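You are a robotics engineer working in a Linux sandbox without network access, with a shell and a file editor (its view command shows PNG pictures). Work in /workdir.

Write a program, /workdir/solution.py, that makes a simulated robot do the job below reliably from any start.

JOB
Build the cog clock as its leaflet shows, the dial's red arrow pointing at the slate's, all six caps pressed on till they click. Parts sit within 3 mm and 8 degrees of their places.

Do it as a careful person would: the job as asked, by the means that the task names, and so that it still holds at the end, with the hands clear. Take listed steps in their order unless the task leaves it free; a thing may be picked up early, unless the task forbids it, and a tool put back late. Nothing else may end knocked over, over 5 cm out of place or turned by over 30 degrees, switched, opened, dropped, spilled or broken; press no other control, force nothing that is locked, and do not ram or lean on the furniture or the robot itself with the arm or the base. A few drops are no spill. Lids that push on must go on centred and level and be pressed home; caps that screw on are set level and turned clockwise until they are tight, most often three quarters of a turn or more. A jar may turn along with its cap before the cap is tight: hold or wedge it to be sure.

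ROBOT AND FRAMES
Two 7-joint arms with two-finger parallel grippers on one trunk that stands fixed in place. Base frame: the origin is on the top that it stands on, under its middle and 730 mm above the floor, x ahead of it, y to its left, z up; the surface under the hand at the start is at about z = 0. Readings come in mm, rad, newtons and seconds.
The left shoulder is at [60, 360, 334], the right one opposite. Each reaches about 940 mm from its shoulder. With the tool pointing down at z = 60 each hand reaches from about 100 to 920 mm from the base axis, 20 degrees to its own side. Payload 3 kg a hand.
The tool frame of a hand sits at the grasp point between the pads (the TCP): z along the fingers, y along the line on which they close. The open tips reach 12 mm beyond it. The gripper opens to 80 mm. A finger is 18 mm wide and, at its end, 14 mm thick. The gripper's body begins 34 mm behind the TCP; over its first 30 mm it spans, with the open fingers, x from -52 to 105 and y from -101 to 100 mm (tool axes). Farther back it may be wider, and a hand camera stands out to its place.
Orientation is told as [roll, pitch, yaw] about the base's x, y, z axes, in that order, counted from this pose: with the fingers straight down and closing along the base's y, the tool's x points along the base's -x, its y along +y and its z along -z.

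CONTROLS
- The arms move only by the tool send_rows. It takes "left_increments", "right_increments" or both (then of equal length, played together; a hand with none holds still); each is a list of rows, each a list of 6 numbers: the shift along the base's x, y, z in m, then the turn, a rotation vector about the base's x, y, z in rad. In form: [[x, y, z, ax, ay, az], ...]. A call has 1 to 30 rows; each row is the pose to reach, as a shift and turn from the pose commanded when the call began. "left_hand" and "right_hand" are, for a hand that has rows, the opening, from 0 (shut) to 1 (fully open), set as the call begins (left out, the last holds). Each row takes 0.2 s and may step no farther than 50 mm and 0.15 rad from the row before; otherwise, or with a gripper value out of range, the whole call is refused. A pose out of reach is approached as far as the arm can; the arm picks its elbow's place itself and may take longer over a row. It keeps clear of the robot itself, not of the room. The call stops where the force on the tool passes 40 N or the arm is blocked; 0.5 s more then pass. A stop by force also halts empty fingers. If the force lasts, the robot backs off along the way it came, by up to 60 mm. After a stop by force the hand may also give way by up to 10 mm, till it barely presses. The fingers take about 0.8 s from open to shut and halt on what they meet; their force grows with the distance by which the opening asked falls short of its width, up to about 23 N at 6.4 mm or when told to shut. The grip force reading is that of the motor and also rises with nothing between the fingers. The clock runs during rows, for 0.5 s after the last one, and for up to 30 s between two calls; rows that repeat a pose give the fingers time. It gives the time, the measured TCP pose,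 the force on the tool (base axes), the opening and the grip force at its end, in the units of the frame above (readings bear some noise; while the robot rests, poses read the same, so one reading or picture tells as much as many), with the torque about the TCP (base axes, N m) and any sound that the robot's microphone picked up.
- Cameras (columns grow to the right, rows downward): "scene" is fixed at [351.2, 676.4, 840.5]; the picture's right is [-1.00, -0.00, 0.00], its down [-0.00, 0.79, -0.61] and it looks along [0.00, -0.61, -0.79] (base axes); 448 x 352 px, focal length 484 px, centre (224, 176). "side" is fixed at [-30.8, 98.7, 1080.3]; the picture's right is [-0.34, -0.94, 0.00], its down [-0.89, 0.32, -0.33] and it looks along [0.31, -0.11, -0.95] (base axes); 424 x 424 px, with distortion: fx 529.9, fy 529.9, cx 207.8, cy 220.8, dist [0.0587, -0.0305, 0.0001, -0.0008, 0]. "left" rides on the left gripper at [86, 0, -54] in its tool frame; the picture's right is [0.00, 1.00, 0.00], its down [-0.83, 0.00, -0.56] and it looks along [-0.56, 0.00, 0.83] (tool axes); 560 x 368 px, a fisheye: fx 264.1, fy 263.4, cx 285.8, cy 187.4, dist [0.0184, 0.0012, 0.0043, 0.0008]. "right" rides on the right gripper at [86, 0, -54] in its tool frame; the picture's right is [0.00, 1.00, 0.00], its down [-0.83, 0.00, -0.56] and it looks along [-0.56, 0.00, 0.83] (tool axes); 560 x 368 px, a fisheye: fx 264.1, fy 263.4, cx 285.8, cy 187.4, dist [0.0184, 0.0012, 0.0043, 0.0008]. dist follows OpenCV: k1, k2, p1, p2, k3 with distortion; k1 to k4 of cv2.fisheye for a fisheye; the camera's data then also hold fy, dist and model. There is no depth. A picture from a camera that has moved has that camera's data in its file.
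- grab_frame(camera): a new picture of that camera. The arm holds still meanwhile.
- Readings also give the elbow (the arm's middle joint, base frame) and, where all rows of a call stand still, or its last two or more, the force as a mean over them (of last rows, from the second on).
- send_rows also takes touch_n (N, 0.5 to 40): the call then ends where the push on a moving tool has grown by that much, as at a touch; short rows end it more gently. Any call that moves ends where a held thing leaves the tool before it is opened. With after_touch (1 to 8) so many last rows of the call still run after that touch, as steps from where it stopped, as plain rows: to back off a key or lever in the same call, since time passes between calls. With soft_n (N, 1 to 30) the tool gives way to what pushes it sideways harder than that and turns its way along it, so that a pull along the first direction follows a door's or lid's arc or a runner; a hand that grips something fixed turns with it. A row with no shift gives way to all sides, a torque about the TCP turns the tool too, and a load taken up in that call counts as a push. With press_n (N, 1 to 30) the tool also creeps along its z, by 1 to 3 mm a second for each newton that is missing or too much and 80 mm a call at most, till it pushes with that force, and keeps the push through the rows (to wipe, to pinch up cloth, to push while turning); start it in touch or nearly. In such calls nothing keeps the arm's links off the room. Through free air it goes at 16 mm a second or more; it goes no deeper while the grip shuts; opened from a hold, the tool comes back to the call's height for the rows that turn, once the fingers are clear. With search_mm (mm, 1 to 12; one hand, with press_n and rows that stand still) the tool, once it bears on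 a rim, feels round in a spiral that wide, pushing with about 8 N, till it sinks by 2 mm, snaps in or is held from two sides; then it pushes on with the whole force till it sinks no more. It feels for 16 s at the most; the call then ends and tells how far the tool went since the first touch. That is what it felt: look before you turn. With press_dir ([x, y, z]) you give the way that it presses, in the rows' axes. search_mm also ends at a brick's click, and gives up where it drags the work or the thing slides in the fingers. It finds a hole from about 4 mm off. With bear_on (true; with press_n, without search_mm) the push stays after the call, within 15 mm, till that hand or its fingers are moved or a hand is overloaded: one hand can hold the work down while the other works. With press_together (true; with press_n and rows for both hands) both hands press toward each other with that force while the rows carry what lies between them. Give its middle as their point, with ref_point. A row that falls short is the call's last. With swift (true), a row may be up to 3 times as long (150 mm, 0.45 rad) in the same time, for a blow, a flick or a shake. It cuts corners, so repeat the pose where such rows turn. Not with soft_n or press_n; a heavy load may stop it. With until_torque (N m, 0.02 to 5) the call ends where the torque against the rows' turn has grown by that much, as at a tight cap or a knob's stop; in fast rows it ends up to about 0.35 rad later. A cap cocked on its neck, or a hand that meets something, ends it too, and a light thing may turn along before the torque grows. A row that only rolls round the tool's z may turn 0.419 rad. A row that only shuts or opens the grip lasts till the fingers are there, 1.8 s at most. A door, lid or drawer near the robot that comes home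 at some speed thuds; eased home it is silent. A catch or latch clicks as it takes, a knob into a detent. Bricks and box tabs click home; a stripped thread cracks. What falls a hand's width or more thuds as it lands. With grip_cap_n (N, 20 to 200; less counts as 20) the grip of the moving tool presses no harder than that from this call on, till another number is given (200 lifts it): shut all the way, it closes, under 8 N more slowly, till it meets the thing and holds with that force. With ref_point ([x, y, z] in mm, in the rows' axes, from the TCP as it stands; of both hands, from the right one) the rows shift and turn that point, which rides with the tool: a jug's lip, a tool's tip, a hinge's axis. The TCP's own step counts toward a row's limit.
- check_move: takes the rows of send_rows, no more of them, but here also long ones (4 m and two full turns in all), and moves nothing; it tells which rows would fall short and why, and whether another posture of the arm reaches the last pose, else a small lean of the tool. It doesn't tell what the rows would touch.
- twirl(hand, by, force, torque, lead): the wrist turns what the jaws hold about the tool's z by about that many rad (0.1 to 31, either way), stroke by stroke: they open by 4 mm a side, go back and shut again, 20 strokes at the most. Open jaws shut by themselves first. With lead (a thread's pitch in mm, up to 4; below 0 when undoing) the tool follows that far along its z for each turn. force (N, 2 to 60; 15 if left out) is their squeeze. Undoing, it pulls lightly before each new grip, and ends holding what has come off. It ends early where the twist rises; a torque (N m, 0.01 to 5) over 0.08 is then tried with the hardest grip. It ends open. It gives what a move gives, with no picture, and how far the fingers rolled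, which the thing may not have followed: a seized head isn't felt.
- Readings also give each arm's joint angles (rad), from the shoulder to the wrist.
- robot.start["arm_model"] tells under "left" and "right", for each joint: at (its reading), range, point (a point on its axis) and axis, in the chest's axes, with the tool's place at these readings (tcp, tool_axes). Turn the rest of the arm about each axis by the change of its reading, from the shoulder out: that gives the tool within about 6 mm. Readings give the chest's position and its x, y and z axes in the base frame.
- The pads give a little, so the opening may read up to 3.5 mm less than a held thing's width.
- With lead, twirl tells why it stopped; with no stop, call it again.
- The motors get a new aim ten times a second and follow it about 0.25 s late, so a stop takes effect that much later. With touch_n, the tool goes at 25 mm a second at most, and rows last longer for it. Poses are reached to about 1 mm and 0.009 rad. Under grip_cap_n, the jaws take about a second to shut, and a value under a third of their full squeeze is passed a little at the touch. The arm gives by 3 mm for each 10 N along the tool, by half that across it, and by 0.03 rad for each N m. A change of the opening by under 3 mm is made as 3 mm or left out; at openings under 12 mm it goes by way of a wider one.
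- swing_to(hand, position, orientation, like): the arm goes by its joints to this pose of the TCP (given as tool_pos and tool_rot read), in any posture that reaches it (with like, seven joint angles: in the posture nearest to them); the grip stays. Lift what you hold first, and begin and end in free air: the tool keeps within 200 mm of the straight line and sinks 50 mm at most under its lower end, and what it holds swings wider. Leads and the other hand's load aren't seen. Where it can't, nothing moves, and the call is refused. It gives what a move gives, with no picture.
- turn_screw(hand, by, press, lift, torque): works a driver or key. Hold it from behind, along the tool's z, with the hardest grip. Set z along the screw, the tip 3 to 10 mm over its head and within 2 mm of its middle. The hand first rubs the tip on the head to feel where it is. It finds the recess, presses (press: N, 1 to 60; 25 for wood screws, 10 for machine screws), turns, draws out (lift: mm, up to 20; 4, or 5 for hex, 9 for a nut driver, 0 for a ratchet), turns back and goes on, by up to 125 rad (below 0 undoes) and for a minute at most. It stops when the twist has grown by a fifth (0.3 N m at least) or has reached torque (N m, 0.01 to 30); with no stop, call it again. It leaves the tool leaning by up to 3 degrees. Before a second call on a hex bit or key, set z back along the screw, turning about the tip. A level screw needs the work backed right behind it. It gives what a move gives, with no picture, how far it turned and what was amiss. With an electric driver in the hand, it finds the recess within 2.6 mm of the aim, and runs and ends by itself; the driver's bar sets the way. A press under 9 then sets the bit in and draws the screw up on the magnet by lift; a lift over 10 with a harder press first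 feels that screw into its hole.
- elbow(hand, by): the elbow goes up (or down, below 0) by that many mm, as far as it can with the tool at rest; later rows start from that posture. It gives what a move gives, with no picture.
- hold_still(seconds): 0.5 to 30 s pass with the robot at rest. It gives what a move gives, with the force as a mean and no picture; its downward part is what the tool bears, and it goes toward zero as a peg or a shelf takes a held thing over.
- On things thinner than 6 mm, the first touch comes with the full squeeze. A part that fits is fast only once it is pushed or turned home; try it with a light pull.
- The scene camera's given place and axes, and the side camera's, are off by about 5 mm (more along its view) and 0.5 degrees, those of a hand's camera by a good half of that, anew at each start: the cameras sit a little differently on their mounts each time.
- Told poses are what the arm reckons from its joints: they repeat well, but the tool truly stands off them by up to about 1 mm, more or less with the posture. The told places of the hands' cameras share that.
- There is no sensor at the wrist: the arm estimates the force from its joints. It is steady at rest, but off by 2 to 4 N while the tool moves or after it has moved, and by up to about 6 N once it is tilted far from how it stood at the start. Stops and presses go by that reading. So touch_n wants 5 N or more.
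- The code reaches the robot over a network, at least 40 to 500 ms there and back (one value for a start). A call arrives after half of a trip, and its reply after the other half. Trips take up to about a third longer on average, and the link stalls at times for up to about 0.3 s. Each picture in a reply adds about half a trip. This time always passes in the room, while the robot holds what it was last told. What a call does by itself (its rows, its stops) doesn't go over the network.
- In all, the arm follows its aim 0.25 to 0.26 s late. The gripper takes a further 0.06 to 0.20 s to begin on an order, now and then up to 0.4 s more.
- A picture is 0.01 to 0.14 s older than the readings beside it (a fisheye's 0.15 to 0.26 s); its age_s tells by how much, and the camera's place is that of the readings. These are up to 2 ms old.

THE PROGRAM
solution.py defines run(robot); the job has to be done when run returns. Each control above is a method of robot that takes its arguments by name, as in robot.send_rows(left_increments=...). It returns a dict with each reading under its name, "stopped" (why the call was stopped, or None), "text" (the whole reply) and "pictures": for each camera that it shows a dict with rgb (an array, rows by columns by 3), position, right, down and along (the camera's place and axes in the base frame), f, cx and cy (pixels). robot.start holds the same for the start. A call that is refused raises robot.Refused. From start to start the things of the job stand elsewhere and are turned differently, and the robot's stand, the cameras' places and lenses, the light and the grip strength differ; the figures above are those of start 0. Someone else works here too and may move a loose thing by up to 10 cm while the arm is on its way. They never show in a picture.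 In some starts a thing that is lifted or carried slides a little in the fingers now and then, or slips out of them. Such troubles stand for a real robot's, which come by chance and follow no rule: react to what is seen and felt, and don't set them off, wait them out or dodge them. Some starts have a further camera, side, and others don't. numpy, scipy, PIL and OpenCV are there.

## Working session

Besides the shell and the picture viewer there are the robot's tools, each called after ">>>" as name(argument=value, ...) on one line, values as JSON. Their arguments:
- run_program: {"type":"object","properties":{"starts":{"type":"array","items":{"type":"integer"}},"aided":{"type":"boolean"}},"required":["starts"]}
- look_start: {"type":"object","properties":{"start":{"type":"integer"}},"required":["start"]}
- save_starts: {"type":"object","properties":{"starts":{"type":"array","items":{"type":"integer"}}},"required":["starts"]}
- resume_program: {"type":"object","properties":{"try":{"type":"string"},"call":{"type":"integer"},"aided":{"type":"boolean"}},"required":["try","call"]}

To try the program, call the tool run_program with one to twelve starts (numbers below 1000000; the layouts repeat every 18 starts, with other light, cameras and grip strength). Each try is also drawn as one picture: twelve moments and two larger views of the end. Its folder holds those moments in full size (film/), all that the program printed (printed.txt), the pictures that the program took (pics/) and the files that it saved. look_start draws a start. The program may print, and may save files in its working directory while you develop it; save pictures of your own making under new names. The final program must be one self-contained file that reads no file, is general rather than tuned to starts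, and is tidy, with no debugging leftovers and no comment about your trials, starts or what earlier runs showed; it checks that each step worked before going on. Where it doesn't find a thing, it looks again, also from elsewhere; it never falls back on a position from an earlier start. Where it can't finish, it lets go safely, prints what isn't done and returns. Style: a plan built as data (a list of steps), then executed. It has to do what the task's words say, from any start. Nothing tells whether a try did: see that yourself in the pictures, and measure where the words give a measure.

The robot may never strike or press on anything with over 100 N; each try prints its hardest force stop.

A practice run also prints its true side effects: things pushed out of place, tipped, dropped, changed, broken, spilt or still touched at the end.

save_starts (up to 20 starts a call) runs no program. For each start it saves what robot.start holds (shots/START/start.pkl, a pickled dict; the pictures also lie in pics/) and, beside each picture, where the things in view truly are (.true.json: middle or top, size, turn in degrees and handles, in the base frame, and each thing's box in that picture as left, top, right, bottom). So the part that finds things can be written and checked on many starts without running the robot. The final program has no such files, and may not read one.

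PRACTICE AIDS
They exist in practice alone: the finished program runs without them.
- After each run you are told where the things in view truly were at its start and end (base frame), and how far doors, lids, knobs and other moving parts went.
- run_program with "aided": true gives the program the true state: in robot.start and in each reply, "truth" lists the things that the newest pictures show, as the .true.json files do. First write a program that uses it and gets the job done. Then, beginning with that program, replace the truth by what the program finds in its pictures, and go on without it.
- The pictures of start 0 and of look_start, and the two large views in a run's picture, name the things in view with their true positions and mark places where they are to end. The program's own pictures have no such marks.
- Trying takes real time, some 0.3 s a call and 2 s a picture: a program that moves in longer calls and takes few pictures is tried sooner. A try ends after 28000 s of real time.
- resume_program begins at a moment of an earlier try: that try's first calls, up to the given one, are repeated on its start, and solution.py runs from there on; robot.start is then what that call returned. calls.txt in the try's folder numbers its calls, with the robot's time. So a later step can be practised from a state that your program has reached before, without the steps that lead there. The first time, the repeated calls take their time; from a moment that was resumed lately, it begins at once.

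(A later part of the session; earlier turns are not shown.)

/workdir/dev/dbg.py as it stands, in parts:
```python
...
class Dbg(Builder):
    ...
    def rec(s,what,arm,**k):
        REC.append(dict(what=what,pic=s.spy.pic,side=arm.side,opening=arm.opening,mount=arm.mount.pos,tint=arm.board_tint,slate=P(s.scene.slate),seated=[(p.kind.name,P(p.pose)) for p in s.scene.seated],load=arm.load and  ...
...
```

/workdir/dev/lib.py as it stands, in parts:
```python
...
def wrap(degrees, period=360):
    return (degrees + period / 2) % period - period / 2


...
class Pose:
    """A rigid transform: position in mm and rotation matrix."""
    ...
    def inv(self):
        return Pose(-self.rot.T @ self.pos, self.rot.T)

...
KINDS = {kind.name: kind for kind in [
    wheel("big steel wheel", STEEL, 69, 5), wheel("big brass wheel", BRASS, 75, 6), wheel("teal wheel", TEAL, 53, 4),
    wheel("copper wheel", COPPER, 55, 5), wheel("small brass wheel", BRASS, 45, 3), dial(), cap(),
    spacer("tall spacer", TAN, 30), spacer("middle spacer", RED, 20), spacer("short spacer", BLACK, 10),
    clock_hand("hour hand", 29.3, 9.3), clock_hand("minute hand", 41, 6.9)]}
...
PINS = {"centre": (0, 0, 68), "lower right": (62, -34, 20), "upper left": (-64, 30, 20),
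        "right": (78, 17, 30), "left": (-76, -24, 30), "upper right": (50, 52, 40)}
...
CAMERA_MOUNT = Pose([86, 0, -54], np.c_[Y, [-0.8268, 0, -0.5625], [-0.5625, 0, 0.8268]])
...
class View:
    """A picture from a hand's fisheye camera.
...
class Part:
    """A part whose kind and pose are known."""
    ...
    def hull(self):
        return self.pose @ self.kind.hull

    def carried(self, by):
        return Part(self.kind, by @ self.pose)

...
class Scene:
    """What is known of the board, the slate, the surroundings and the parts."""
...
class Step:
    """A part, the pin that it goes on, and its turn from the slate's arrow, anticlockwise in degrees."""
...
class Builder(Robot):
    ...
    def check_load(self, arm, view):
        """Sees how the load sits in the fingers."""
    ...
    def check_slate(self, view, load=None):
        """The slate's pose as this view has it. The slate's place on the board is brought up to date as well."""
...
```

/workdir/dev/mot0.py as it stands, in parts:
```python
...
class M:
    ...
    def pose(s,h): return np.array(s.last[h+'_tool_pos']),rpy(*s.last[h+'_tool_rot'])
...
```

```bash
cd /workdir && for s in 1 3 8 11; do echo "== $s"; grep -n -B3 -A3 -E "slipped" runs/018_start$s/log.txt | cut -c1-230 | head -24; done
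```

```text
== 1
40-  # 172 elbow [1.0, 0.3, 0.2, 2.4, -0.2, 0.4, -3.2]
41- take 180 short spacer 96 ('right', 14.8, 'hub at', [0.1, -0.0, 9.8], 'tooltilt', 0, 'yaw', -103) 0s
42-  # 182 send_rows {} [217.0, 117.3, 68.0] F [-1.1, -1.3, -2.2] w 0.0 the held thing left the tool []
43:  TROUBLE the short spacer slipped out of the fingers
44- examine 201 p34 [133.6, 210.7, 5.0] -> ('short spacer', [135.0, 210.5, 5.0], 'e[0.1, -0.5, 0.0] tilt 0/0 ey 0.0')
45- take 210 short spacer 96 ('right', 15.1, 'hub at', [0.4, 0.0, 9.7], 'tooltilt', 0, 'yaw', 105) 0s
46-  # 211 check right hand would fall short: row 1 (row 1: the arm would meet the other arm; short by 6.0 mm and 0.0 rad; another posture of the a
--
173-  slate sh0.82 d[0.2, 0.2, 0.8] yaw -90.5 tilt 0.2
174-  TROUBLE the copper wheel has slid too far in the fingers
175-  # 501 send_rows {} [419.2, 217.8, 61.2] F [0.6, 0.0, 0.4] w 0.0 the held thing left the tool []
176:FAILED the copper wheel slipped out of the fingers
== 3
== 8
3- examine 43 p11 [385.9, -294.8, 17.0] -> ('big steel wheel', [385.8, -293.5, 18.0], 'e[0.8, 0.5, 0.0] tilt 0/0 ey 0.5')
4- take 51 big steel wheel 72 ('right', 14.9, 'hub at', [0.3, -0.0, 10.9], 'tooltilt', 0, 'yaw', -66) 1s
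5-  # 54 send_rows {} [391.7, -253.8, 88.1] F [0.7, -1.3, 0.4] w 0.0 the held thing left the tool []
6:  TROUBLE the big steel wheel slipped out of the fingers
7- stock 91 20 slate [370.7, 20.0, 24.0] -87.8
8- examine 99 p23 [391.8, -272.8, 17.0] -> ('big steel wheel', [391.3, -272.2, 18.0], 'e[0.3, 0.8, 0.0] tilt 0/0 ey 0.5')
9- take 107 big steel wheel 72 ('right', 14.7, 'hub at', [-0.3, 0.0, 10.4], 'tooltilt', 0, 'yaw', -54) 1s
== 11
90- examine 533 p93 [190.9, -60.9, 12.6] -> ('minute hand', [189.8, -60.4, 16.5], 'e[0.2, -0.9, -0.5] tilt 0/0 ey -0.0')
91- examine 545 p95 [459.2, -225.7, 17.0] -> ('teal wheel', [460.8, -226.7, 18.0], 'e[-1.2, 0.3, 0.0] tilt 0/0 ey 0.8')
92-  # 553 send_rows {} [461.4, -225.9, 53.4] F [0.3, 0.1, 1.9] w 0.0 the held thing left the tool []
93:  TROUBLE the teal wheel slipped out of the fingers
94- stock 590 13 slate [364.2, -3.3, 24.0] -89.6
95- stock 625 13 slate [364.2, -3.4, 24.0] -89.5
96- examine 643 p116 [218.9, 125.2, 17.0] -> ('cap', [219.2, 125.0, 18.0], 'e[-0.8, -0.0, 0.0] tilt 0/0 ey 0.0')
```

View /workdir/runs/018_start11/film.png

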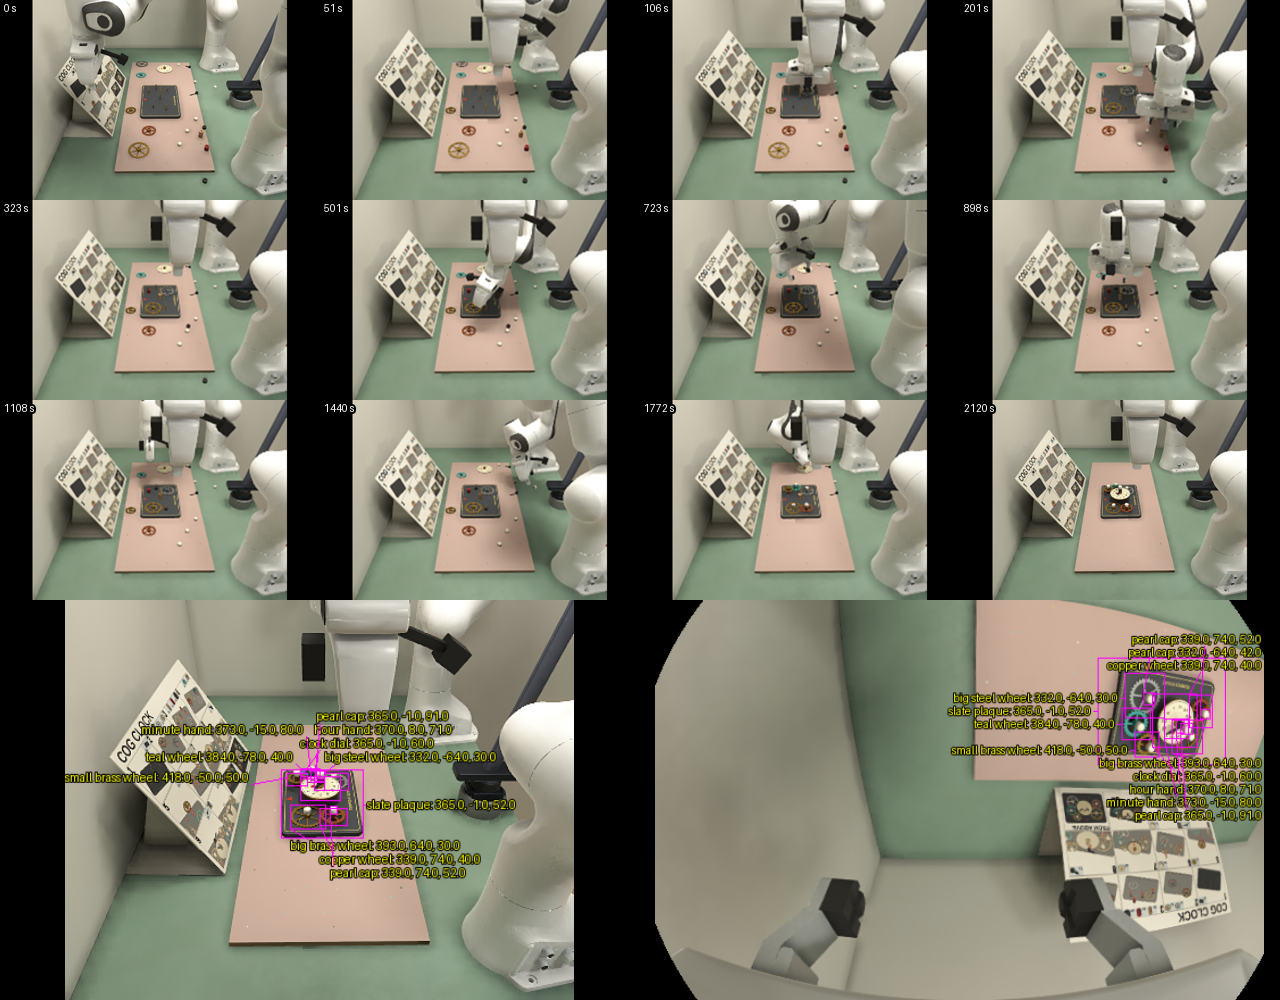

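```bash
cd /workdir && sed -n 44,100p runs/018_start1/log.txt | grep -v "# .* check" | cut -c1-250; grep -c "check" runs/018_start1/log.txt
```

```text
 examine 201 p34 [133.6, 210.7, 5.0] -> ('short spacer', [135.0, 210.5, 5.0], 'e[0.1, -0.5, 0.0] tilt 0/0 ey 0.0')
 take 210 short spacer 96 ('right', 15.1, 'hub at', [0.4, 0.0, 9.7], 'tooltilt', 0, 'yaw', 105) 0s
60
```

```bash
cd /workdir && sed -n 46,48p runs/018_start1/log.txt | cut -c1-200; sed -n 44,175p runs/018_start1/log.txt | grep -v "# .* check" | cut -c1-220 | sed -n 3,32p
```

```text
  # 211 check right hand would fall short: row 1 (row 1: the arm would meet the other arm; short by 6.0 mm and 0.0 rad; another posture of the a
  # 212 check right hand would fall short: row 1 (row 1: the arm would meet the other arm; short by 40.0 mm and 0.0 rad; another posture of the 
  # 213 check right hand would fall short: row 1 (row 1: the arm would meet the other arm; short by 6.0 mm and 0.0 rad; another posture of the a
  TROUBLE the short spacer can't be brought to its pin as it is held
  # 274 send_rows {'touch_n': 6} [386.7, 270.7, 26.8] F [1.1, -0.4, 1.5] w 15.1 touch []
 aside 276 [386.9, 270.3, 17.1] tilt 0
 examine 288 p37 [386.9, 270.3, 17.1] -> ('short spacer', [386.8, 268.5, 17.0], 'e[-0.1, -1.5, 0.0] tilt 0/0 ey 0.0')
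 take 296 short spacer 96 ('left', 14.8, 'hub at', [0.6, -0.0, 9.4], 'tooltilt', 0, 'yaw', -134) 0s
  load 301 p39 firm sh0.56 net24 d[-0.9, 0.0, 0.1] r[0.0, 0.0, -0.0] e[-2.0, -1.3, -0.7] tilt 0/0 ey 0.0 | slid sh0.68 net29 d[-2.0, 0.0, 1.0] r[0.0, 2.9, -0.0] SLID
  slate sh0.89 d[-0.4, -0.7, 0.3] yaw -90.1 tilt 0.3
  # 303 send_rows {'touch_n': 12} [341.5, 74.4, 60.1] F [-1.6, -0.6, 0.3] w 14.8 touch []
  push 303 False [-0.3, 0.2, 20.8]
  load 305 p40 firm sh0.40 net0 d[-2.6, -0.0, -0.1] r[0.0, -0.0, 0.0] e[-4.0, 0.0, -3.2] tilt 0/13 ey 0.0 | slid sh0.61 net24 d[-1.8, 0.0, -1.2] r[0.0, -9.5, 0.0] SLID
  slate sh0.88 d[-0.1, -0.1, 0.1] yaw -90.1 tilt 0.2
  # 307 send_rows {'touch_n': 12} [342.5, 73.8, 63.6] F [1.2, -0.7, -2.2] w 14.8 touch []
  push 307 False [0.6, -0.2, 25.1]
  load 309 p41 firm sh0.33 net-12 d[-3.2, -0.1, -0.1] r[0.0, 0.0, 0.0] e[-6.7, 0.5, -4.7] tilt 0/43 ey 0.0 | slid sh0.32 net-24 d[-2.8, -0.1, -0.4] r[0.0, 1.6, -0.0] 
  slate sh0.90 d[0.1, 0.0, 0.2] yaw -90.1 tilt 0.2
  # 311 send_rows {'touch_n': 12} [345.2, 73.2, 56.6] F [0.0, -1.6, 0.5] w 14.8 touch []
  # 312 send_rows {'press_n': 8, 'search_mm': 4} [347.9, 72.6, 37.6] F [2.1, -2.3, -0.5] w 14.8 it sank and bears again, or is held from two sides ['the left tool went since the first touch: [2.0, -0.1, -16.2]']
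  push 312 True [3.0, -0.5, -1.2]
  slate sh0.90 d[-0.3, -0.1, 0.3] yaw -90.0 tilt 0.2
  confirm 315 p42 sh0.21 d[0.0, 0.1, 0.3] dyaw 0.0 e[-11.5, 1.5, -2.1] tilt 0/90 ey 0.0
STEP 315 short spacer right cpu 46
 examine 325 p44 [133.4, 49.6, 5.0] -> ('minute hand', [130.6, 46.0, 4.5], 'e[-0.4, -0.9, -0.5] tilt 0/0 ey 0.3')
  # 331 elbow [0.5, 0.4, 0.5, 2.6, 1.4, 0.7, 0.3]
 examine 337 p46 [138.3, -40.4, 5.0] -> ('hour hand', [135.8, -40.8, 4.5], 'e[-0.4, -1.7, -0.5] tilt 0/0 ey 0.5')
 stock 369 13 slate [363.6, -1.7, 24.0] -89.9
 examine 387 p57 [215.9, 123.6, 17.0] -> ('short spacer', [216.0, 124.2, 17.0], 'e[-0.9, -0.8, 0.0] tilt 0/0 ey 0.0')
 take 395 short spacer 96 ('right', 14.8, 'hub at', [0.1, -0.0, 9.7], 'tooltilt', 0, 'yaw', 161) 0s
  load 400 p59 firm sh0.60 net42 d[-0.4, -0.1, 0.0] r[0.0, 0.1, -0.0] e[-2.3, 0.5, -0.0] tilt 0/0 ey 0.0 | slid sh0.65 net38 d[-0.8, -0.1, 0.4] r[0.0, 1.9, -0.0] 
  slate sh0.77 d[-0.1, 1.1, 0.6] yaw -89.9 tilt 0.3
  # 402 send_rows {'touch_n': 12} [380.5, -78.4, 38.0] F [0.6, -0.6, 1.8] w 14.8 touch []
```

```bash
cd /workdir && cat > dev/recs.py <<'E'
import sys,os; os.environ['OMP_NUM_THREADS']=os.environ['OPENBLAS_NUM_THREADS']='1'; sys.path.insert(0,'/workdir/dev')
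import pickle,glob,numpy as np,lib,data
from lib import *
cv2.setNumThreads(1)
def files(d): return sorted((f[:-4] for f in glob.glob(f'{d}/pics/*.png') if '/000_' not in f),key=lambda f:int(f.split('/')[-1].split('_')[0]))
def load(d):
    R=pickle.load(open(d+'/rec.pkl','rb')); F=files(d)
    for r in R:
        r['file']=F[r['pic']-1] if r['pic']<=len(F) else None
        r['slate']=Pose(*r['slate']); r['seated']=[Part(KINDS[k],Pose(*p)) for k,p in r['seated']]
        r['load']=r['load'] and Part(KINDS[r['load'][0]],Pose(*r['load'][1])); r['step']=Step(*r['step']); r['dir']=d
        for k in('end','at'):
            if k in r: r[k]=Pose(*r[k])
    return R
def view(r):
    p=data.pic(r['file']); v=View(p,r['opening'],Pose(r['mount'],CAMERA_MOUNT.rot)); v.tint-=r['tint']; v.rgb=p['rgb']; return v
class B(Builder):
    def __init__(s,r):
        s.scene=Scene.__new__(Scene); s.scene.slate=r['slate']; s.scene.seated=r['seated']; s.scene.loose=[]; s.scene.board=Pose([340,0,12]); s.scene.board_half=np.array([165.,370])
    def debug_slate(s,v,f): s.sf=f
    def debug_load(s,a,v,f,g): s.firm,s.slid=f,g
class A:
    def __init__(s,r): s.load=r['load']
E
cat > dev/t_align.py <<'E'
from recs import *
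def job(d):
    R=load(d); out=[]
    for i,r in enumerate(R[:-2]):
        if r['what']!='load' or (i and R[i-1]['what']=='push' and not R[i-1]['ok']): continue
        p,c=R[i+1],R[i+2]
        if p['what']!='push': continue
        v=view(r); b=B(r); a=A(r); b.check_load(a,v); seen=b.check_slate(v,a.load.carried(v.tool)); pin=np.array(PINS[r['step'].pin],float)
        top=seen@pin; eye=v.pose.pos; topB=eye+(top-eye)*(24+pin[2]-eye[2])/(top[2]-eye[2])
        v2=view(c); b2=B(c); s2=b2.check_slate(v2); top2=s2@pin; e2=v2.pose.pos; top2B=e2+(top2-e2)*(24+pin[2]-e2[2])/(top2[2]-e2[2])
        T=v.tool.rot; loc=lambda u: (u*(X+Y))@T[:,:2]
        foot=lambda f: (p['at']@(v.tool.inv@f.pose)).pos
        out.append((d[-2:],r['side'][0],r['step'].part[:9],p['ok'],round(p['at'].pos[2]-p['end'].pos[2],1),round(top[2]-24-pin[2],1),'S' if b.slid.net>b.firm.net else '-',round(180-v.tool.tilt),
            loc(foot(b.firm)-top2),loc(foot(b.firm)-top2B),loc(p['at'].pos-p['end'].pos),loc(top2-top),loc(b.firm.pose.pos-(v.tool@r['load'].pose).pos)))
    return out
from multiprocessing import Pool
R=[o for x in Pool(2).map(job,sys.argv[1:],1) for o in x]
print('start side part ok dz slatez slid tilt | resA resB tooldev slatemove inhand')
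for o in R: print(*o[:8],'|',*[np.round(u,1) for u in o[8:]])
G=[o for o in R if o[3]]
for k in range(8,13): u=np.array([o[k] for o in G]); print(k,np.median(u,0).round(2),u.std(0).round(2))
E
cd dev && time python t_align.py ../runs/018_start*
```

```text
start side part ok dz slatez slid tilt | resA resB tooldev slatemove inhand
t1 r big steel True 0.1 1.2 - 0 | [0.1 0.1] [0.9 0.1] [-0.1  0.2] [-0.2  0.2] [ 0.7 -0.1]
t1 l big brass True 0.2 0.6 - 0 | [0. 0.] [0.5 0. ] [0.1 0.1] [0.1 0.1] [ 0. -0.]
t1 r tall spac True -0.3 1.3 - 25 | [-1.   0.3] [-0.5  0.3] [-0.2  0.2] [0.8 0. ] [-0.6 -0.1]
t1 r middle sp True 0.1 1.3 - 0 | [-0.8 -0.3] [ 0.4 -0.3] [-0.1  0.3] [0.7 0.6] [-0.6 -0.1]
t1 l short spa False 20.8 0.6 S 1 | [ 0.6 -0.3] [ 1.1 -0.3] [-0.4 -0.2] [-0.1  0.1] [-0.9  0. ]
t1 r short spa True -0.7 0.7 - 0 | [-0.8 -0.1] [ 0.  -0.1] [-0.5 -0.1] [0.4 0. ] [-0.4 -0.1]
t1 r teal whee True 0.4 1.1 - 0 | [-1.4  0.9] [-0.2  0.9] [-1.   0.7] [ 0.3 -0.2] [-1.2 -0.1]
t1 l copper wh False 4.7 0.7 - 0 | [-0.   0.1] [0.7 0.1] [0.1 0.3] [0.1 0.2] [ 0.2 -0. ]
11 r big steel True 0.3 1.3 - 0 | [-0.8 -0.9] [ 0.4 -0.9] [-0.8 -0.7] [-0.   0.2] [ 0.9 -0.1]
11 l big brass True 0.0 0.6 - 0 | [-0.5  0.7] [-0.1  0.7] [-0.2  0.6] [ 0.3 -0.1] [-0.3 -0.1]
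11 r tall spac True 0.4 0.9 - 0 | [0.3 0.4] [1.  0.4] [0.1 0.4] [-0.1 -0.1] [ 0. -0.]
11 r middle sp True -0.1 0.7 - 12 | [-1.3 -0.6] [-0.4 -0.6] [-0.4 -0.2] [0.9 0.3] [-0.3 -0.1]
11 r short spa False 27.5 0.9 S 12 | [1.5 0.5] [2.9 0.5] [ 0. -0.] [-0.1 -0.3] [-0.3 -0.1]
11 r short spa False 20.5 0.7 S 0 | [ 0.4 -0.8] [ 1.1 -0.8] [-0.6 -0.8] [ 0. -0.] [-0.9 -0.2]
11 r teal whee True 0.1 1.3 - 0 | [-1.1 -0.6] [ 0.1 -0.6] [-1.  -0.6] [ 0.1 -0. ] [-0.8  0.1]
11 l copper wh True 0.2 0.7 - 0 | [-1.6 -1. ] [-1.1 -1. ] [-0.7 -0.3] [0.9 0.6] [-1.9 -0.1]
11 l small bra True 0.1 0.8 - 0 | [-1.8  0.3] [-0.9  0.3] [-1.6  0.2] [ 0.2 -0.1] [-1.5 -0. ]
11 l cap True -0.4 0.8 - 12 | [ 0.6 -0.4] [ 1.  -0.5] [ 0.8 -0.4] [0.3 0. ] [ 0.7 -0. ]
11 l cap True 1.1 0.7 S 25 | [-1.7  0.7] [-1.4  0.7] [-0.8  0.5] [ 0.1 -0.1] [-1.2 -0. ]
11 l cap True -10.8 0.8 S 12 | [-1.9  1.2] [-0.7  1.2] [-1.3  1.2] [0.3 0.1] [-0.5 -0. ]
11 l cap True -10.6 0.6 - 12 | [-5.  -2.4] [-3.9 -2.5] [-2.7  1. ] [2.2 3.6] [-1.3 -0. ]
11 l cap True -1.1 0.9 - 0 | [-2.7  0.5] [-1.7  0.4] [-2.6  0.5] [0.1 0.1] [-1.2 -0. ]
11 r dial True 1.2 1.1 - 12 | [-0.3 -0.5] [ 1.  -0.4] [-0.5 -0.7] [-0.2 -0.3] [ 0.8 -0.1]
11 l hour hand True 0.5 0.6 - 12 | [-1.3  0.9] [-0.2  0.9] [-1.   0.8] [ 0.3 -0.1] [-0.6 -0. ]
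11 l minute ha True -0.4 0.8 - 0 | [-0.7 -1. ] [-0.2 -1. ] [-0.4 -0.6] [0.3 0.4] [-0.6 -0. ]
11 l cap True 0.6 0.5 - 0 | [-0.1 -0.3] [ 0.5 -0.3] [-0.3 -0.4] [-0.1 -0.1] [ 1. -0.]
t3 r big steel True 0.3 0.8 - 0 | [-0.7  0.8] [0.1 0.8] [-0.6  0.7] [ 0.2 -0.1] [0.3 0.1]
t3 l big brass True -0.0 0.3 - 0 | [-0.7 -0.9] [-0.1 -0.9] [-0.6 -0.7] [0.1 0.1] [-0.5 -0. ]
t3 l tall spac True -0.1 0.2 - 12 | [-0.7  0.1] [-0.3  0.1] [-0.5  0.2] [0.1 0.1] [-0.7 -0.3]
t3 l middle sp True 0.3 0.6 - 12 | [-0.2 -0.3] [ 0.5 -0.2] [ 0.1 -0. ] [0.4 0.2] [-0.6 -0. ]
t3 r short spa True 0.4 0.4 - 0 | [-0.3  0.3] [-0.   0.3] [-0.1  0.3] [ 0.3 -0. ] [-1.   0.1]
t3 r short spa False 29.1 0.7 - 12 | [ 0.7 -0.3] [ 1.6 -0.3] [ 0.4 -0.3] [-0.3  0. ] [-1.2  0. ]
t3 r short spa True -0.1 1.4 - 0 | [-0.8  0.1] [0.6 0.1] [-0.2 -0.1] [ 0.6 -0.2] [-0.5  0.1]
t3 r teal whee True 0.2 1.5 - 0 | [-1.3  0.9] [0.5 0.9] [-1.5  0.9] [-0.1 -0. ] [-0.5  0. ]
t3 l copper wh True -0.1 0.4 - 12 | [-1.  -0.6] [-0.6 -0.6] [-0.6 -0.5] [0.3 0.1] [-1.6 -0. ]
t3 l small bra True -0.2 0.6 - 0 | [-0.1  0. ] [0.5 0. ] [-0.   0.1] [0.1 0.1] [-0.1  0.1]
t3 l cap True 1.1 0.6 S 0 | [0.4 0. ] [0.7 0. ] [ 0.6 -0.2] [-0.4 -0.2] [ 0.3 -0. ]
t3 r cap False 7.2 1.4 - 0 | [-0.1 -0.5] [ 1.3 -0.5] [-0.  -0.8] [ 0.1 -0.3] [-0.4 -0. ]
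t3 r cap False 6.7 1.4 - 0 | [-0.3  0.1] [1.5 0.1] [-0.1 -0.1] [ 0.2 -0.3] [-1.2  0.1]
t3 l cap True 0.3 0.7 - 12 | [-0.7 -0.7] [-0.  -0.7] [-0.5 -0.8] [ 0.2 -0.2] [-1.1  0. ]
t3 l cap False 6.2 0.3 - 0 | [-0.  -0.1] [ 0.6 -0.1] [-0.2  0. ] [-0.2  0.1] [-0.7  0.1]
t3 r dial True 0.7 1.3 - 12 | [-0.1  1.2] [1.6 1.2] [-0.5  0.9] [-0.4 -0.4] [0.4 0.1]
t3 r hour hand True 0.5 1.2 - 0 | [-1.1  0.7] [0.2 0.7] [-0.8  0.7] [ 0.2 -0. ] [-1.3  0.1]
t3 l minute ha True -0.2 0.6 - 12 | [-0.   0.6] [0.4 0.6] [-0.4  0.4] [-0.3 -0.3] [-2.2  0.1]
t3 r cap True 0.2 0.9 - 12 | [-0.2 -0.1] [ 0.4 -0.1] [ 0.1 -0. ] [0.3 0.1] [0.1 0.2]
t8 r big steel True 0.1 0.9 - 0 | [0.4 0.1] [1.3 0.2] [-0.1  0.3] [-0.5  0.2] [-0.6 -0.2]
t8 l big brass True -0.1 0.4 - 0 | [-1.7 -0.5] [-1.5 -0.5] [-1.5 -0.7] [ 0.1 -0.2] [-1.5  0. ]
t8 r tall spac True -0.4 1.0 - 12 | [-1.  1.] [-0.2  1. ] [-0.7  0.1] [ 0.3 -0.9] [-0.9  0.1]
t8 r middle sp False 37.1 1.3 - 25 | [ 0.3 -0.1] [ 0.9 -0.1] [ 0.3 -0.3] [-0.1 -0.1] [ 0.5 -0.2]
t8 l short spa False 21.8 -0.3 S 12 | [0.5 1.1] [0.9 1.1] [-0.   0.9] [ 0.3 -0.2] [-2.1  0. ]
8 [-0.76  0.08] [0.97 0.74]
9 [0.06 0.07] [0.96 0.74]
10 [-0.49  0.15] [0.7  0.54]
11 [0.19 0.01] [0.45 0.61]
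12 [-0.59 -0.02] [0.77 0.08]
real	0m8.626s
user	0m15.120s
sys	0m0.239s
```

```bash
cd /workdir && awk '/STEP .* cap/{f=1} /STEP .* dial/{f=0} f' runs/018_start11/log.txt | grep -v -E "check|elbow|slate|examine" | cut -c1-190 | head -50; echo; grep -h "  load" runs/018_start*/log.txt | grep -v -E "tilt 0/[01] " | grep "/" | cut -c1-190 | head -12
```

```text
STEP 800 cap lower right cpu 109
 take 811 cap 96 ('left', 15.0, 'hub at', [-0.4, -0.0, 10.1], 'tooltilt', 12, 'yaw', -180) 0s
  load 815 p141 firm sh0.58 net21 d[0.7, -0.0, 0.1] r[-0.0, 0.0, -0.0] e[-0.7, -0.6, -0.1] tilt 0/0 ey 0.0 | slid sh0.65 net21 d[-0.9, -0.0, 1.5] r[-0.0, 2.3, -0.0] 
  # 817 send_rows {'touch_n': 12} [327.4, -66.0, 53.7] F [-2.8, -1.0, 3.7] w 15.0 touch []
  # 818 send_rows {'press_n': 20} [327.8, -65.8, 51.5] F [-3.2, 4.4, 16.9] w 15.0  ['heard: snap']
  push 818 True [0.9, 0.5, -0.4]
  confirm 821 p142 sh0.78 d[0.1, 0.1, -0.0] dyaw 0.0 e[-0.2, -0.2, 0.6] tilt 0/0 ey 0.0
STEP 821 cap upper left cpu 110
 take 830 cap 96 ('left', 14.8, 'hub at', [0.1, 0.0, 11.9], 'tooltilt', 25, 'yaw', -47) 0s
  load 835 p144 firm sh0.57 net20 d[-1.4, -0.0, -0.1] r[0.0, 0.0, 0.0] tilt 0 | slid sh0.66 net22 d[-0.0, -0.0, -1.4] r[0.0, 1.3, -0.0] SLID
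  # 837 send_rows {'touch_n': 12} [398.4, 59.6, 52.7] F [-1.6, -0.6, 3.0] w 14.8 touch ['heard: snap']
  push 837 True [1.0, 0.3, 1.1]
  confirm 840 p145 sh0.62 d[-0.1, -0.0, 0.5] dyaw 0.0 tilt 0
STEP 840 cap left cpu 112
 take 851 cap 96 ('left', 14.8, 'hub at', [0.0, 0.0, 10.7], 'tooltilt', 12, 'yaw', -89) 0s
  load 857 p147 firm sh0.58 net20 d[-0.6, -0.0, 0.0] r[0.0, 0.0, -0.0] e[-0.9, -1.0, -0.9] tilt 0/1 ey 0.0 | slid sh0.66 net20 d[-0.5, -0.0, 0.1] r[-0.0, 2.7, -0.0] SLID
  # 859 send_rows {'touch_n': 12} [339.5, 75.0, 63.7] F [-1.2, -2.7, 2.4] w 14.8 touch []
  # 860 send_rows {'press_n': 20} [340.2, 74.5, 62.4] F [-3.0, 0.9, 19.0] w 15.0  []
  # 861 send_rows {'press_n': 30} [339.9, 74.4, 51.5] F [-6.8, 1.0, 24.6] w 15.4  ['heard: snap']
  push 861 True [1.2, -1.3, -10.8]
  confirm 864 p148 sh0.57 d[-0.1, 0.0, 0.2] dyaw 0.0 e[-0.3, 0.7, 0.9] tilt 0/0 ey 0.0
STEP 864 cap right cpu 113
 take 873 cap 96 ('left', 15.0, 'hub at', [-0.1, -0.0, 10.4], 'tooltilt', 12, 'yaw', -73) 0s
  load 879 p150 firm sh0.58 net19 d[-1.4, -0.0, -0.1] r[-0.0, 0.0, -0.0] tilt 0 | slid sh0.57 net11 d[-1.0, -0.0, -0.4] r[0.0, 0.9, 0.0] 
  # 882 send_rows {'press_n': 20} [381.5, -79.4, 61.8] F [-1.7, 1.6, 19.5] w 15.0  []
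  # 883 send_rows {'press_n': 30} [381.6, -80.3, 51.2] F [-3.0, -0.4, 21.8] w 15.4  ['heard: snap']
  push 883 True [1.8, -2.3, -10.6]
  confirm 886 p151 sh0.83 d[0.1, 0.0, -0.3] dyaw 0.0 tilt 0
STEP 886 cap upper right cpu 114
 take 914 cap 96 ('left', 15.0, 'hub at', [0.1, -0.0, 8.9], 'tooltilt', 0, 'yaw', -31) 0s
  load 919 p155 firm sh0.57 net19 d[-1.2, -0.0, -0.1] r[-0.0, -0.0, 0.0] tilt 0 | slid sh0.56 net11 d[-0.9, -0.1, -0.4] r[-0.0, -0.9, -0.0] 
  # 921 send_rows {'touch_n': 12} [418.9, -49.3, 72.3] F [-2.9, -1.9, 3.6] w 15.0 touch []
  # 922 send_rows {'press_n': 20} [419.7, -50.0, 71.9] F [-5.9, 2.0, 20.7] w 15.0  []
  # 923 send_rows {'press_n': 30} [419.7, -49.9, 69.7] F [-9.1, 8.1, 29.3] w 14.8  ['heard: snap']
  push 923 True [2.5, -0.8, -1.1]
  confirm 926 p156 sh0.44 d[0.0, 0.1, -0.4] dyaw 0.0 tilt 0
STEP 1006 cap centre cpu 127
 take 1016 cap 0 None 0s
 take 1025 cap 37 ('left', 15.0, 'hub at', [6.3, 0.0, 10.2], 'tooltilt', 22, 'yaw', 180) 1s
 aside 1030 [291.1, -192.3, 18.0] tilt 0
 take 1057 cap 96 ('left', 15.0, 'hub at', [-0.5, 0.0, 8.9], 'tooltilt', 0, 'yaw', 178) 0s
  load 1062 p176 firm sh0.41 net3 d[1.0, -0.0, 0.0] r[-0.0, -0.0, -0.0] e[-1.7, -0.5, -0.9] tilt 0/0 ey 0.0 | slid sh0.42 net-4 d[-0.7, 0.0, 1.7] r[0.0, -13.4, 0.0] 
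  # 1064 send_rows {'touch_n': 12} [363.7, -0.9, 99.5] F [-3.8, -0.8, 2.7] w 15.0 touch ['heard: snap']
  push 1064 True [-0.3, 0.4, 0.6]
  confirm 1067 p177 sh0.52 d[0.0, 0.1, 0.0] dyaw 0.0 e[-0.6, -0.1, -0.3] tilt 0/0 ey 0.0

  load 305 p40 firm sh0.40 net0 d[-2.6, -0.0, -0.1] r[0.0, -0.0, 0.0] e[-4.0, 0.0, -3.2] tilt 0/13 ey 0.0 | slid sh0.61 net24 d[-1.8, 0.0, -1.2] r[0.0, -9.5, 0.0] SLID
  load 309 p41 firm sh0.33 net-12 d[-3.2, -0.1, -0.1] r[0.0, 0.0, 0.0] e[-6.7, 0.5, -4.7] tilt 0/43 ey 0.0 | slid sh0.32 net-24 d[-2.8, -0.1, -0.4] r[0.0, 1.6, -0.0] 
  load 459 p70 firm sh0.43 net26 d[-1.0, -0.0, -0.1] r[0.0, 0.0, -2.2] e[-2.5, -1.9, -0.9] tilt 0/4 ey -0.8 | slid sh0.47 net4 d[1.0, -0.0, -1.6] r[0.3, 2.5, -1.5] 
  load 463 p71 firm sh0.39 net11 d[0.2, 0.0, -0.1] r[0.0, -0.0, 0.1] e[-1.5, -2.3, -0.5] tilt 0/2 ey -1.1 | slid sh0.44 net-7 d[1.8, 0.0, -1.7] r[-0.1, 0.1, 0.2] 
  load 498 p76 firm sh0.30 net-17 d[0.0, -0.0, -0.1] r[0.0, -0.0, -1.5] e[-0.3, -1.0, -0.3] tilt 0/3 ey 1.0 | slid sh0.33 net-33 d[1.6, -0.1, -1.4] r[0.7, 0.5, -1.2] 
  load 242 p40 firm sh0.22 net-27 d[-1.0, -0.0, -0.1] r[-0.0, -0.0, 0.0] e[-3.6, 1.9, -0.8] tilt 0/18 ey 0.0 | slid sh0.57 net28 d[-2.2, -0.1, 0.6] r[-0.0, -16.1, -0.0] SLID
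  load 246 p41 firm sh0.14 net-29 d[-1.1, 0.2, -0.1] r[-0.0, 0.0, -0.0] e[-4.6, 2.0, -5.7] tilt 0/15 ey 0.0 | slid sh0.55 net20 d[-1.2, -0.0, -2.6] r[-0.0, -11.0, -0.0] SLID
  load 353 p60 firm sh0.16 net-31 d[-1.5, 0.0, -0.1] r[0.0, 0.0, 0.0] e[-2.6, 2.1, -5.1] tilt 0/6 ey 0.0 | slid sh0.21 net-36 d[-0.6, 0.0, -1.2] r[0.0, -3.8, 0.0] 
  load 273 p46 firm sh0.69 net56 d[-0.1, -0.0, 0.0] r[0.0, -0.0, -0.0] e[-0.0, 0.4, -0.2] tilt 0/2 ey 0.0 | slid sh0.70 net48 d[-0.9, -0.0, 0.5] r[0.0, -1.5, -0.0] 
  load 277 p47 firm sh0.71 net57 d[-0.1, 0.0, 0.0] r[-0.0, -0.1, -0.0] e[-0.1, 0.2, 0.6] tilt 1/3 ey 0.0 | slid sh0.74 net53 d[-0.7, -0.0, 0.4] r[0.0, -1.6, -0.0] 
  load 313 p52 firm sh0.42 net3 d[-1.3, -0.0, -0.1] r[-0.0, -0.0, 0.0] e[-0.8, 2.0, -1.2] tilt 0/20 ey 0.0 | slid sh0.68 net43 d[-0.9, 0.1, -0.6] r[-0.0, -16.8, 0.0] SLID
  load 317 p53 firm sh0.50 net15 d[-0.5, -0.1, -0.1] r[-0.0, -0.0, -0.0] e[-1.4, 1.6, -2.8] tilt 0/11 ey 0.0 | slid sh0.55 net24 d[0.7, -0.0, -1.0] r[-0.0, -7.4, 0.0] SLID
```

```bash
cd /workdir/dev && cat > t_slide.py <<'E'
from recs import *
n=0
for d in sys.argv[1:]:
    R=load(d)
    for i,r in enumerate(R):
        if r['what']!='load' or (i and R[i-1]['what']=='push' and not R[i-1]['ok']): continue
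        p=data.pic(r['file']); tool=Pose(p['position'],Rotation.from_matrix(np.array([p['right'],p['down'],p['along']]).T).as_matrix())@CAMERA_MOUNT.inv
        k=r['load'].kind; pose=tool@r['load'].pose; m=pose@((k.hull.min(0)+k.hull.max(0))/2)
        T=[t for t in r['truth'] if k.name in t['name'] and np.linalg.norm(m-t['centre'])<15]
        if T:
            t=min(T,key=lambda t:np.linalg.norm(m-t['centre'])); e=(t['centre']-m); ey=wrap(t['yaw']-pose.yaw,k.period) if k.period else 0; n+=1
            if np.abs(e).max()>1.9 or abs(e[2])>1.4 or t['tilt']>1 or abs(ey)>2: print(d[-7:],r['side'],k.name,'p',r['pic'],e.round(1),(e@tool.rot).round(1),'tilt',t['tilt'],'yaw',round(ey,1))
print(n)
E
python t_slide.py ../runs/018_start*; cd ..; awk '/STEP .* cap/{f=1} /STEP .* dial/{f=0} f' runs/018_start3/log.txt | grep -v -E "elbow|slate|examine|# .* check" | cut -c1-170 | sed -n 7,22p;  tail -22 runs/018_start3/log.txt | grep -v "# .* check" | cut -c1-200; grep -h "# .* check" runs/018_start*/log.txt | sed 's/.*(row [0-9]*: //; s/;.*//' | sort | uniq -c
```

```text
_start1 right big steel wheel p 13 [2.1 0.  0.4] [ 2.1  0.3 -0.4] tilt 0 yaw -0.1
_start1 right short spacer p 59 [ 2.  -0.2 -0. ] [ 1.8 -0.8  0. ] tilt 0 yaw 0
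_start1 left copper wheel p 69 [1.9 2.  0.1] [ 2.7 -0.3 -0.1] tilt 0 yaw 0.6
start11 right middle spacer p 28 [ 2.1 -1.8 -0.2] [ 2.6 -0.9 -0.3] tilt 0 yaw 0
start11 right short spacer p 39 [ 2.3 -0.7 -0.1] [ 2.3 -0.5 -0.4] tilt 0 yaw 0
start11 right dial p 160 [ 1.  -0.1 -2.4] [ 0.1 -0.9  2.4] tilt 0 yaw -1.4
start11 left cap p 176 [2.7 0.5 0.9] [ 2.7 -0.5 -0.9] tilt 0 yaw 0
_start3 right big steel wheel p 13 [-2.  -0.1 -0.1] [1.8 0.7 0.1] tilt 0 yaw 0.2
_start3 right short spacer p 57 [-2.2  1.5  0.2] [ 2.7  0.2 -0.2] tilt 0 yaw 0
_start3 right teal wheel p 62 [-1.9  0.9 -0.3] [0.2 2.1 0.3] tilt 0 yaw 0.7
_start8 right middle spacer p 40 [-1.9 -0.5 -0.4] [ 1.6 -0.4  1.2] tilt 0 yaw 0
44
  confirm 466 p78 sh0.67 d[-0.1, 0.1, 0.4] dyaw 0.0 e[1.1, 0.2, 0.8] tilt 0/0 ey 0.0
STEP 466 cap upper left cpu 57
 take 489 cap 96 ('right', 14.8, 'hub at', [0.1, 0.0, 8.7], 'tooltilt', 0, 'yaw', 136) 0s
  load 494 p82 firm sh0.60 net21 d[-0.4, -0.0, -0.1] r[-0.0, -0.0, 0.0] e[1.0, 0.1, 0.0] tilt 0/0 ey 0.0 | slid sh0.61 net15 d[0.1, -0.0, -0.5] r[-0.0, 0.3, 0.0] 
  # 496 send_rows {'touch_n': 12} [397.0, 63.6, 57.8] F [-0.1, 0.1, 0.5] w 14.8 touch []
  push 496 False [0.7, 0.4, 7.2]
  load 498 p83 firm sh0.60 net22 d[0.0, 0.0, -0.1] r[-0.0, -0.0, -0.0] e[1.0, 0.3, 0.1] tilt 0/0 ey 0.0 | slid sh0.61 net15 d[0.5, -0.0, -0.4] r[-0.0, -0.3, 0.0] 
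  # 500 send_rows {'touch_n': 12} [397.0, 63.3, 57.7] F [0.4, 1.4, -0.1] w 14.8 touch []
  push 500 False [0.4, 0.1, 7.1]
  load 502 p84 firm sh0.56 net18 d[0.0, 0.0, -0.1] r[-0.0, -0.0, -0.0] e[0.8, 0.2, 0.1] tilt 0/1 ey 0.0 | slid sh0.61 net16 d[0.6, -0.0, -0.5] r[-0.0, -0.9, -0.0] 
  # 504 send_rows {'touch_n': 12} [396.4, 63.1, 57.4] F [0.1, 0.5, -1.1] w 14.8 touch []
  # 505 send_rows {'press_n': 8, 'search_mm': 4} [394.0, 60.6, 52.2] F [-1.2, -0.4, -1.1] w 14.8 it sank and bears again, or is held from two sides ['the right tool went 
  # 506 send_rows {'press_n': 20} [393.5, 60.5, 51.0] F [-6.3, -7.0, 19.4] w 14.8  ['heard: snap']
  push 506 True [-2.9, -3.0, 0.5]
  confirm 509 p85 sh0.18 d[-0.4, -0.2, -0.3] dyaw 0.0 e[1.9, 1.0, -0.0] tilt 0/0 ey 0.0
STEP 509 cap left cpu 59
  # 1432 elbow [0.5, -1.0, 1.8, 3.0, 1.5, 1.0, -1.3]
  # 1435 send_rows {'touch_n': 6} [326.8, -192.3, 28.4] F [-0.1, 2.3, 0.5] w 14.8 touch []
 aside 1437 [329.0, -193.5, 18.2] tilt 0
  # 1438 elbow [-0.5, -1.2, 1.8, 2.9, 1.7, 1.0, -2.9]
  # 1444 elbow [-1.9, -0.1, 2.7, 2.7, -0.6, 0.6, -0.5]
 examine 1448 p122 [329.0, -193.5, 18.2] -> ('cap', [329.6, -194.2, 18.0], 'tilt 0')
  # 1449 elbow [-1.7, 0.0, 2.2, 3.0, -0.1, 0.2, 1.3]
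 take 1457 cap 96 ('right', 14.8, 'hub at', [0.0, 0.0, 9.6], 'tooltilt', 12, 'yaw', -90) 0s
  # 1458 elbow [-1.7, -0.2, 2.4, 2.8, 1.5, 0.3, 0.8]
  load 1464 p124 firm sh0.69 net32 d[0.1, 0.2, 0.0] r[-0.0, 0.0, 0.0] tilt 0 | slid sh0.67 net24 d[0.8, 0.2, -0.3] r[0.0, -12.4, 0.0] 
  slate sh0.92 d[-0.7, -0.5, 0.9] yaw -90.7 tilt 0.3
  # 1466 send_rows {'touch_n': 12} [364.1, -7.5, 100.9] F [1.2, 1.5, 0.7] w 14.8 touch []
  # 1467 send_rows {'press_n': 20} [364.1, -6.9, 99.6] F [-3.9, -2.3, 21.5] w 14.8  ['heard: snap']
  push 1467 True [-0.0, 0.1, 0.2]
  slate sh0.93 d[0.1, 0.4, 0.8] yaw -90.7 tilt 0.3
  confirm 1470 p125 sh0.76 d[0.3, 0.1, 0.5] dyaw 0.0 tilt 0
  # 1471 elbow [-1.5, -0.2, 2.4, 2.5, 0.8, 0.4, 1.5]
  # 1473 send_rows {} [415.1, -186.1, 219.8] F [0.8, 1.9, 0.6] w 26.5 the arm was blocked []
FAILED the right arm was stopped on its way
      4 
      1   # 1134 check right hand would fall short: row 5, 6, 7, 8, 9, 10, 11, 12, 13, 14, 15, 16, 17, 18, 19, 20, 21, 22, 23, 24, 26, 27, 28, 29, 30 (ro
      1   # 1299 check right hand would fall short: row 1, 2, 3, 4, 9, 10, 11, 12, 13, 14, 15, 16, 17, 18, 19, 20, 21, 22, 23, 24, 25, 26, 27, 28, 29, 30
      1   # 1300 check right hand would fall short: row 1, 2, 3, 4, 5, 9, 10, 11, 12, 13, 14, 15, 16, 17, 18, 19, 20, 21, 22, 23, 24, 25, 26, 27, 28, 29,
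      1   # 1302 check right hand would fall short: row 1, 2, 3, 4, 9, 10, 11, 12, 13, 14, 15, 16, 17, 18, 19, 20, 21, 22, 23, 24, 25, 26, 27, 28, 29, 30
      1   # 1303 check right hand would fall short: row 1, 2, 3, 4, 5, 9, 10, 11, 12, 13, 14, 15, 16, 17, 18, 19, 20, 21, 22, 23, 24, 25, 26, 27, 28, 29,
      1   # 1305 check right hand would fall short: row 1, 2, 3, 4, 7, 8, 9, 10, 11, 12, 13, 14, 15, 16, 17, 18, 19, 20, 21, 22, 23, 24, 25, 26, 27, 28, 
      1   # 1309 check right hand would fall short: row 1, 2, 3, 4, 8, 9, 10, 11, 12, 13, 14, 15, 16, 17, 18, 19, 20, 21, 22, 23, 24, 25, 26, 27, 28, 29,
      1   # 1310 check right hand would fall short: row 1, 2, 3, 4, 8, 9, 10, 11, 12, 13, 14, 15, 16, 17, 18, 19, 20, 21, 22, 23, 24, 25, 26, 27, 28, 29,
      1   # 1314 check right hand would fall short: row 1, 2, 3, 7, 8, 9, 10, 11, 12, 13, 14, 15, 16, 17, 18, 19, 20, 21, 22, 23, 24, 25, 26, 27, 28, 29,
      1   # 1315 check right hand would fall short: row 1, 2, 3, 4, 7, 8, 9, 10, 11, 12, 13, 14, 15, 16, 17, 18, 19, 20, 21, 22, 23, 24, 25, 26, 27, 28, 
      1   # 1317 check right hand would fall short: row 1, 2, 3, 4, 9, 10, 11, 12, 13, 14, 15, 16, 17, 18, 19, 20, 21, 22, 23, 24, 25, 26, 27, 28, 29, 30
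      1   # 1318 check right hand would fall short: row 1, 2, 3, 4, 5, 9, 10, 11, 12, 13, 14, 15, 16, 17, 18, 19, 20, 21, 22, 23, 24, 25, 26, 27, 28, 29,
      1   # 1319 check right hand would fall short: row 1, 2, 3, 4, 8, 9, 10, 11, 12, 13, 14, 15, 16, 17, 18, 19, 20, 21, 22, 23, 24, 25, 26, 27, 28, 29,
      1   # 1320 check right hand would fall short: row 1, 2, 3, 4, 8, 9, 10, 11, 12, 13, 14, 15, 16, 17, 18, 19, 20, 21, 22, 23, 24, 25, 26, 27, 28, 29,
      1   # 1430 check right hand would fall short: row 1, 2, 3, 7, 8, 9, 10, 11, 12, 13, 14, 15, 16, 17, 18, 19, 20, 21, 22, 23, 24, 25, 26, 27, 28 (row
      1   # 1431 check right hand would fall short: row 1, 2, 3, 8, 9, 10, 11, 12, 13, 14, 15, 16, 17, 18, 19, 20, 21, 22, 23, 24, 25, 26, 27, 28 (row 1:
      2 joi
      1 join
      2 joint
      8 joint 1, 4 at its end (1 is at the shoulder)
      1 joint 2, 4 at its end (1 is at the shoulder)
      1 joint 4
      2 joint 4 
      2 joint 4 a
      2 joint 4 at i
      2 joint 4 at its 
      8 joint 4 at its e
      2 joint 4 at its end
      2 joint 4 at its end (1 is 
      2 joint 4 at its end (1 is at 
    369 joint 4 at its end (1 is at the shoulder)
      2 the
      2 the ar
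      1 the arm would 
      1 the arm would meet
     91 the arm would meet the other arm
      8 the arm would meet the rob
      4 the arm would meet the robot's
    116 the arm would meet the robot's body
```

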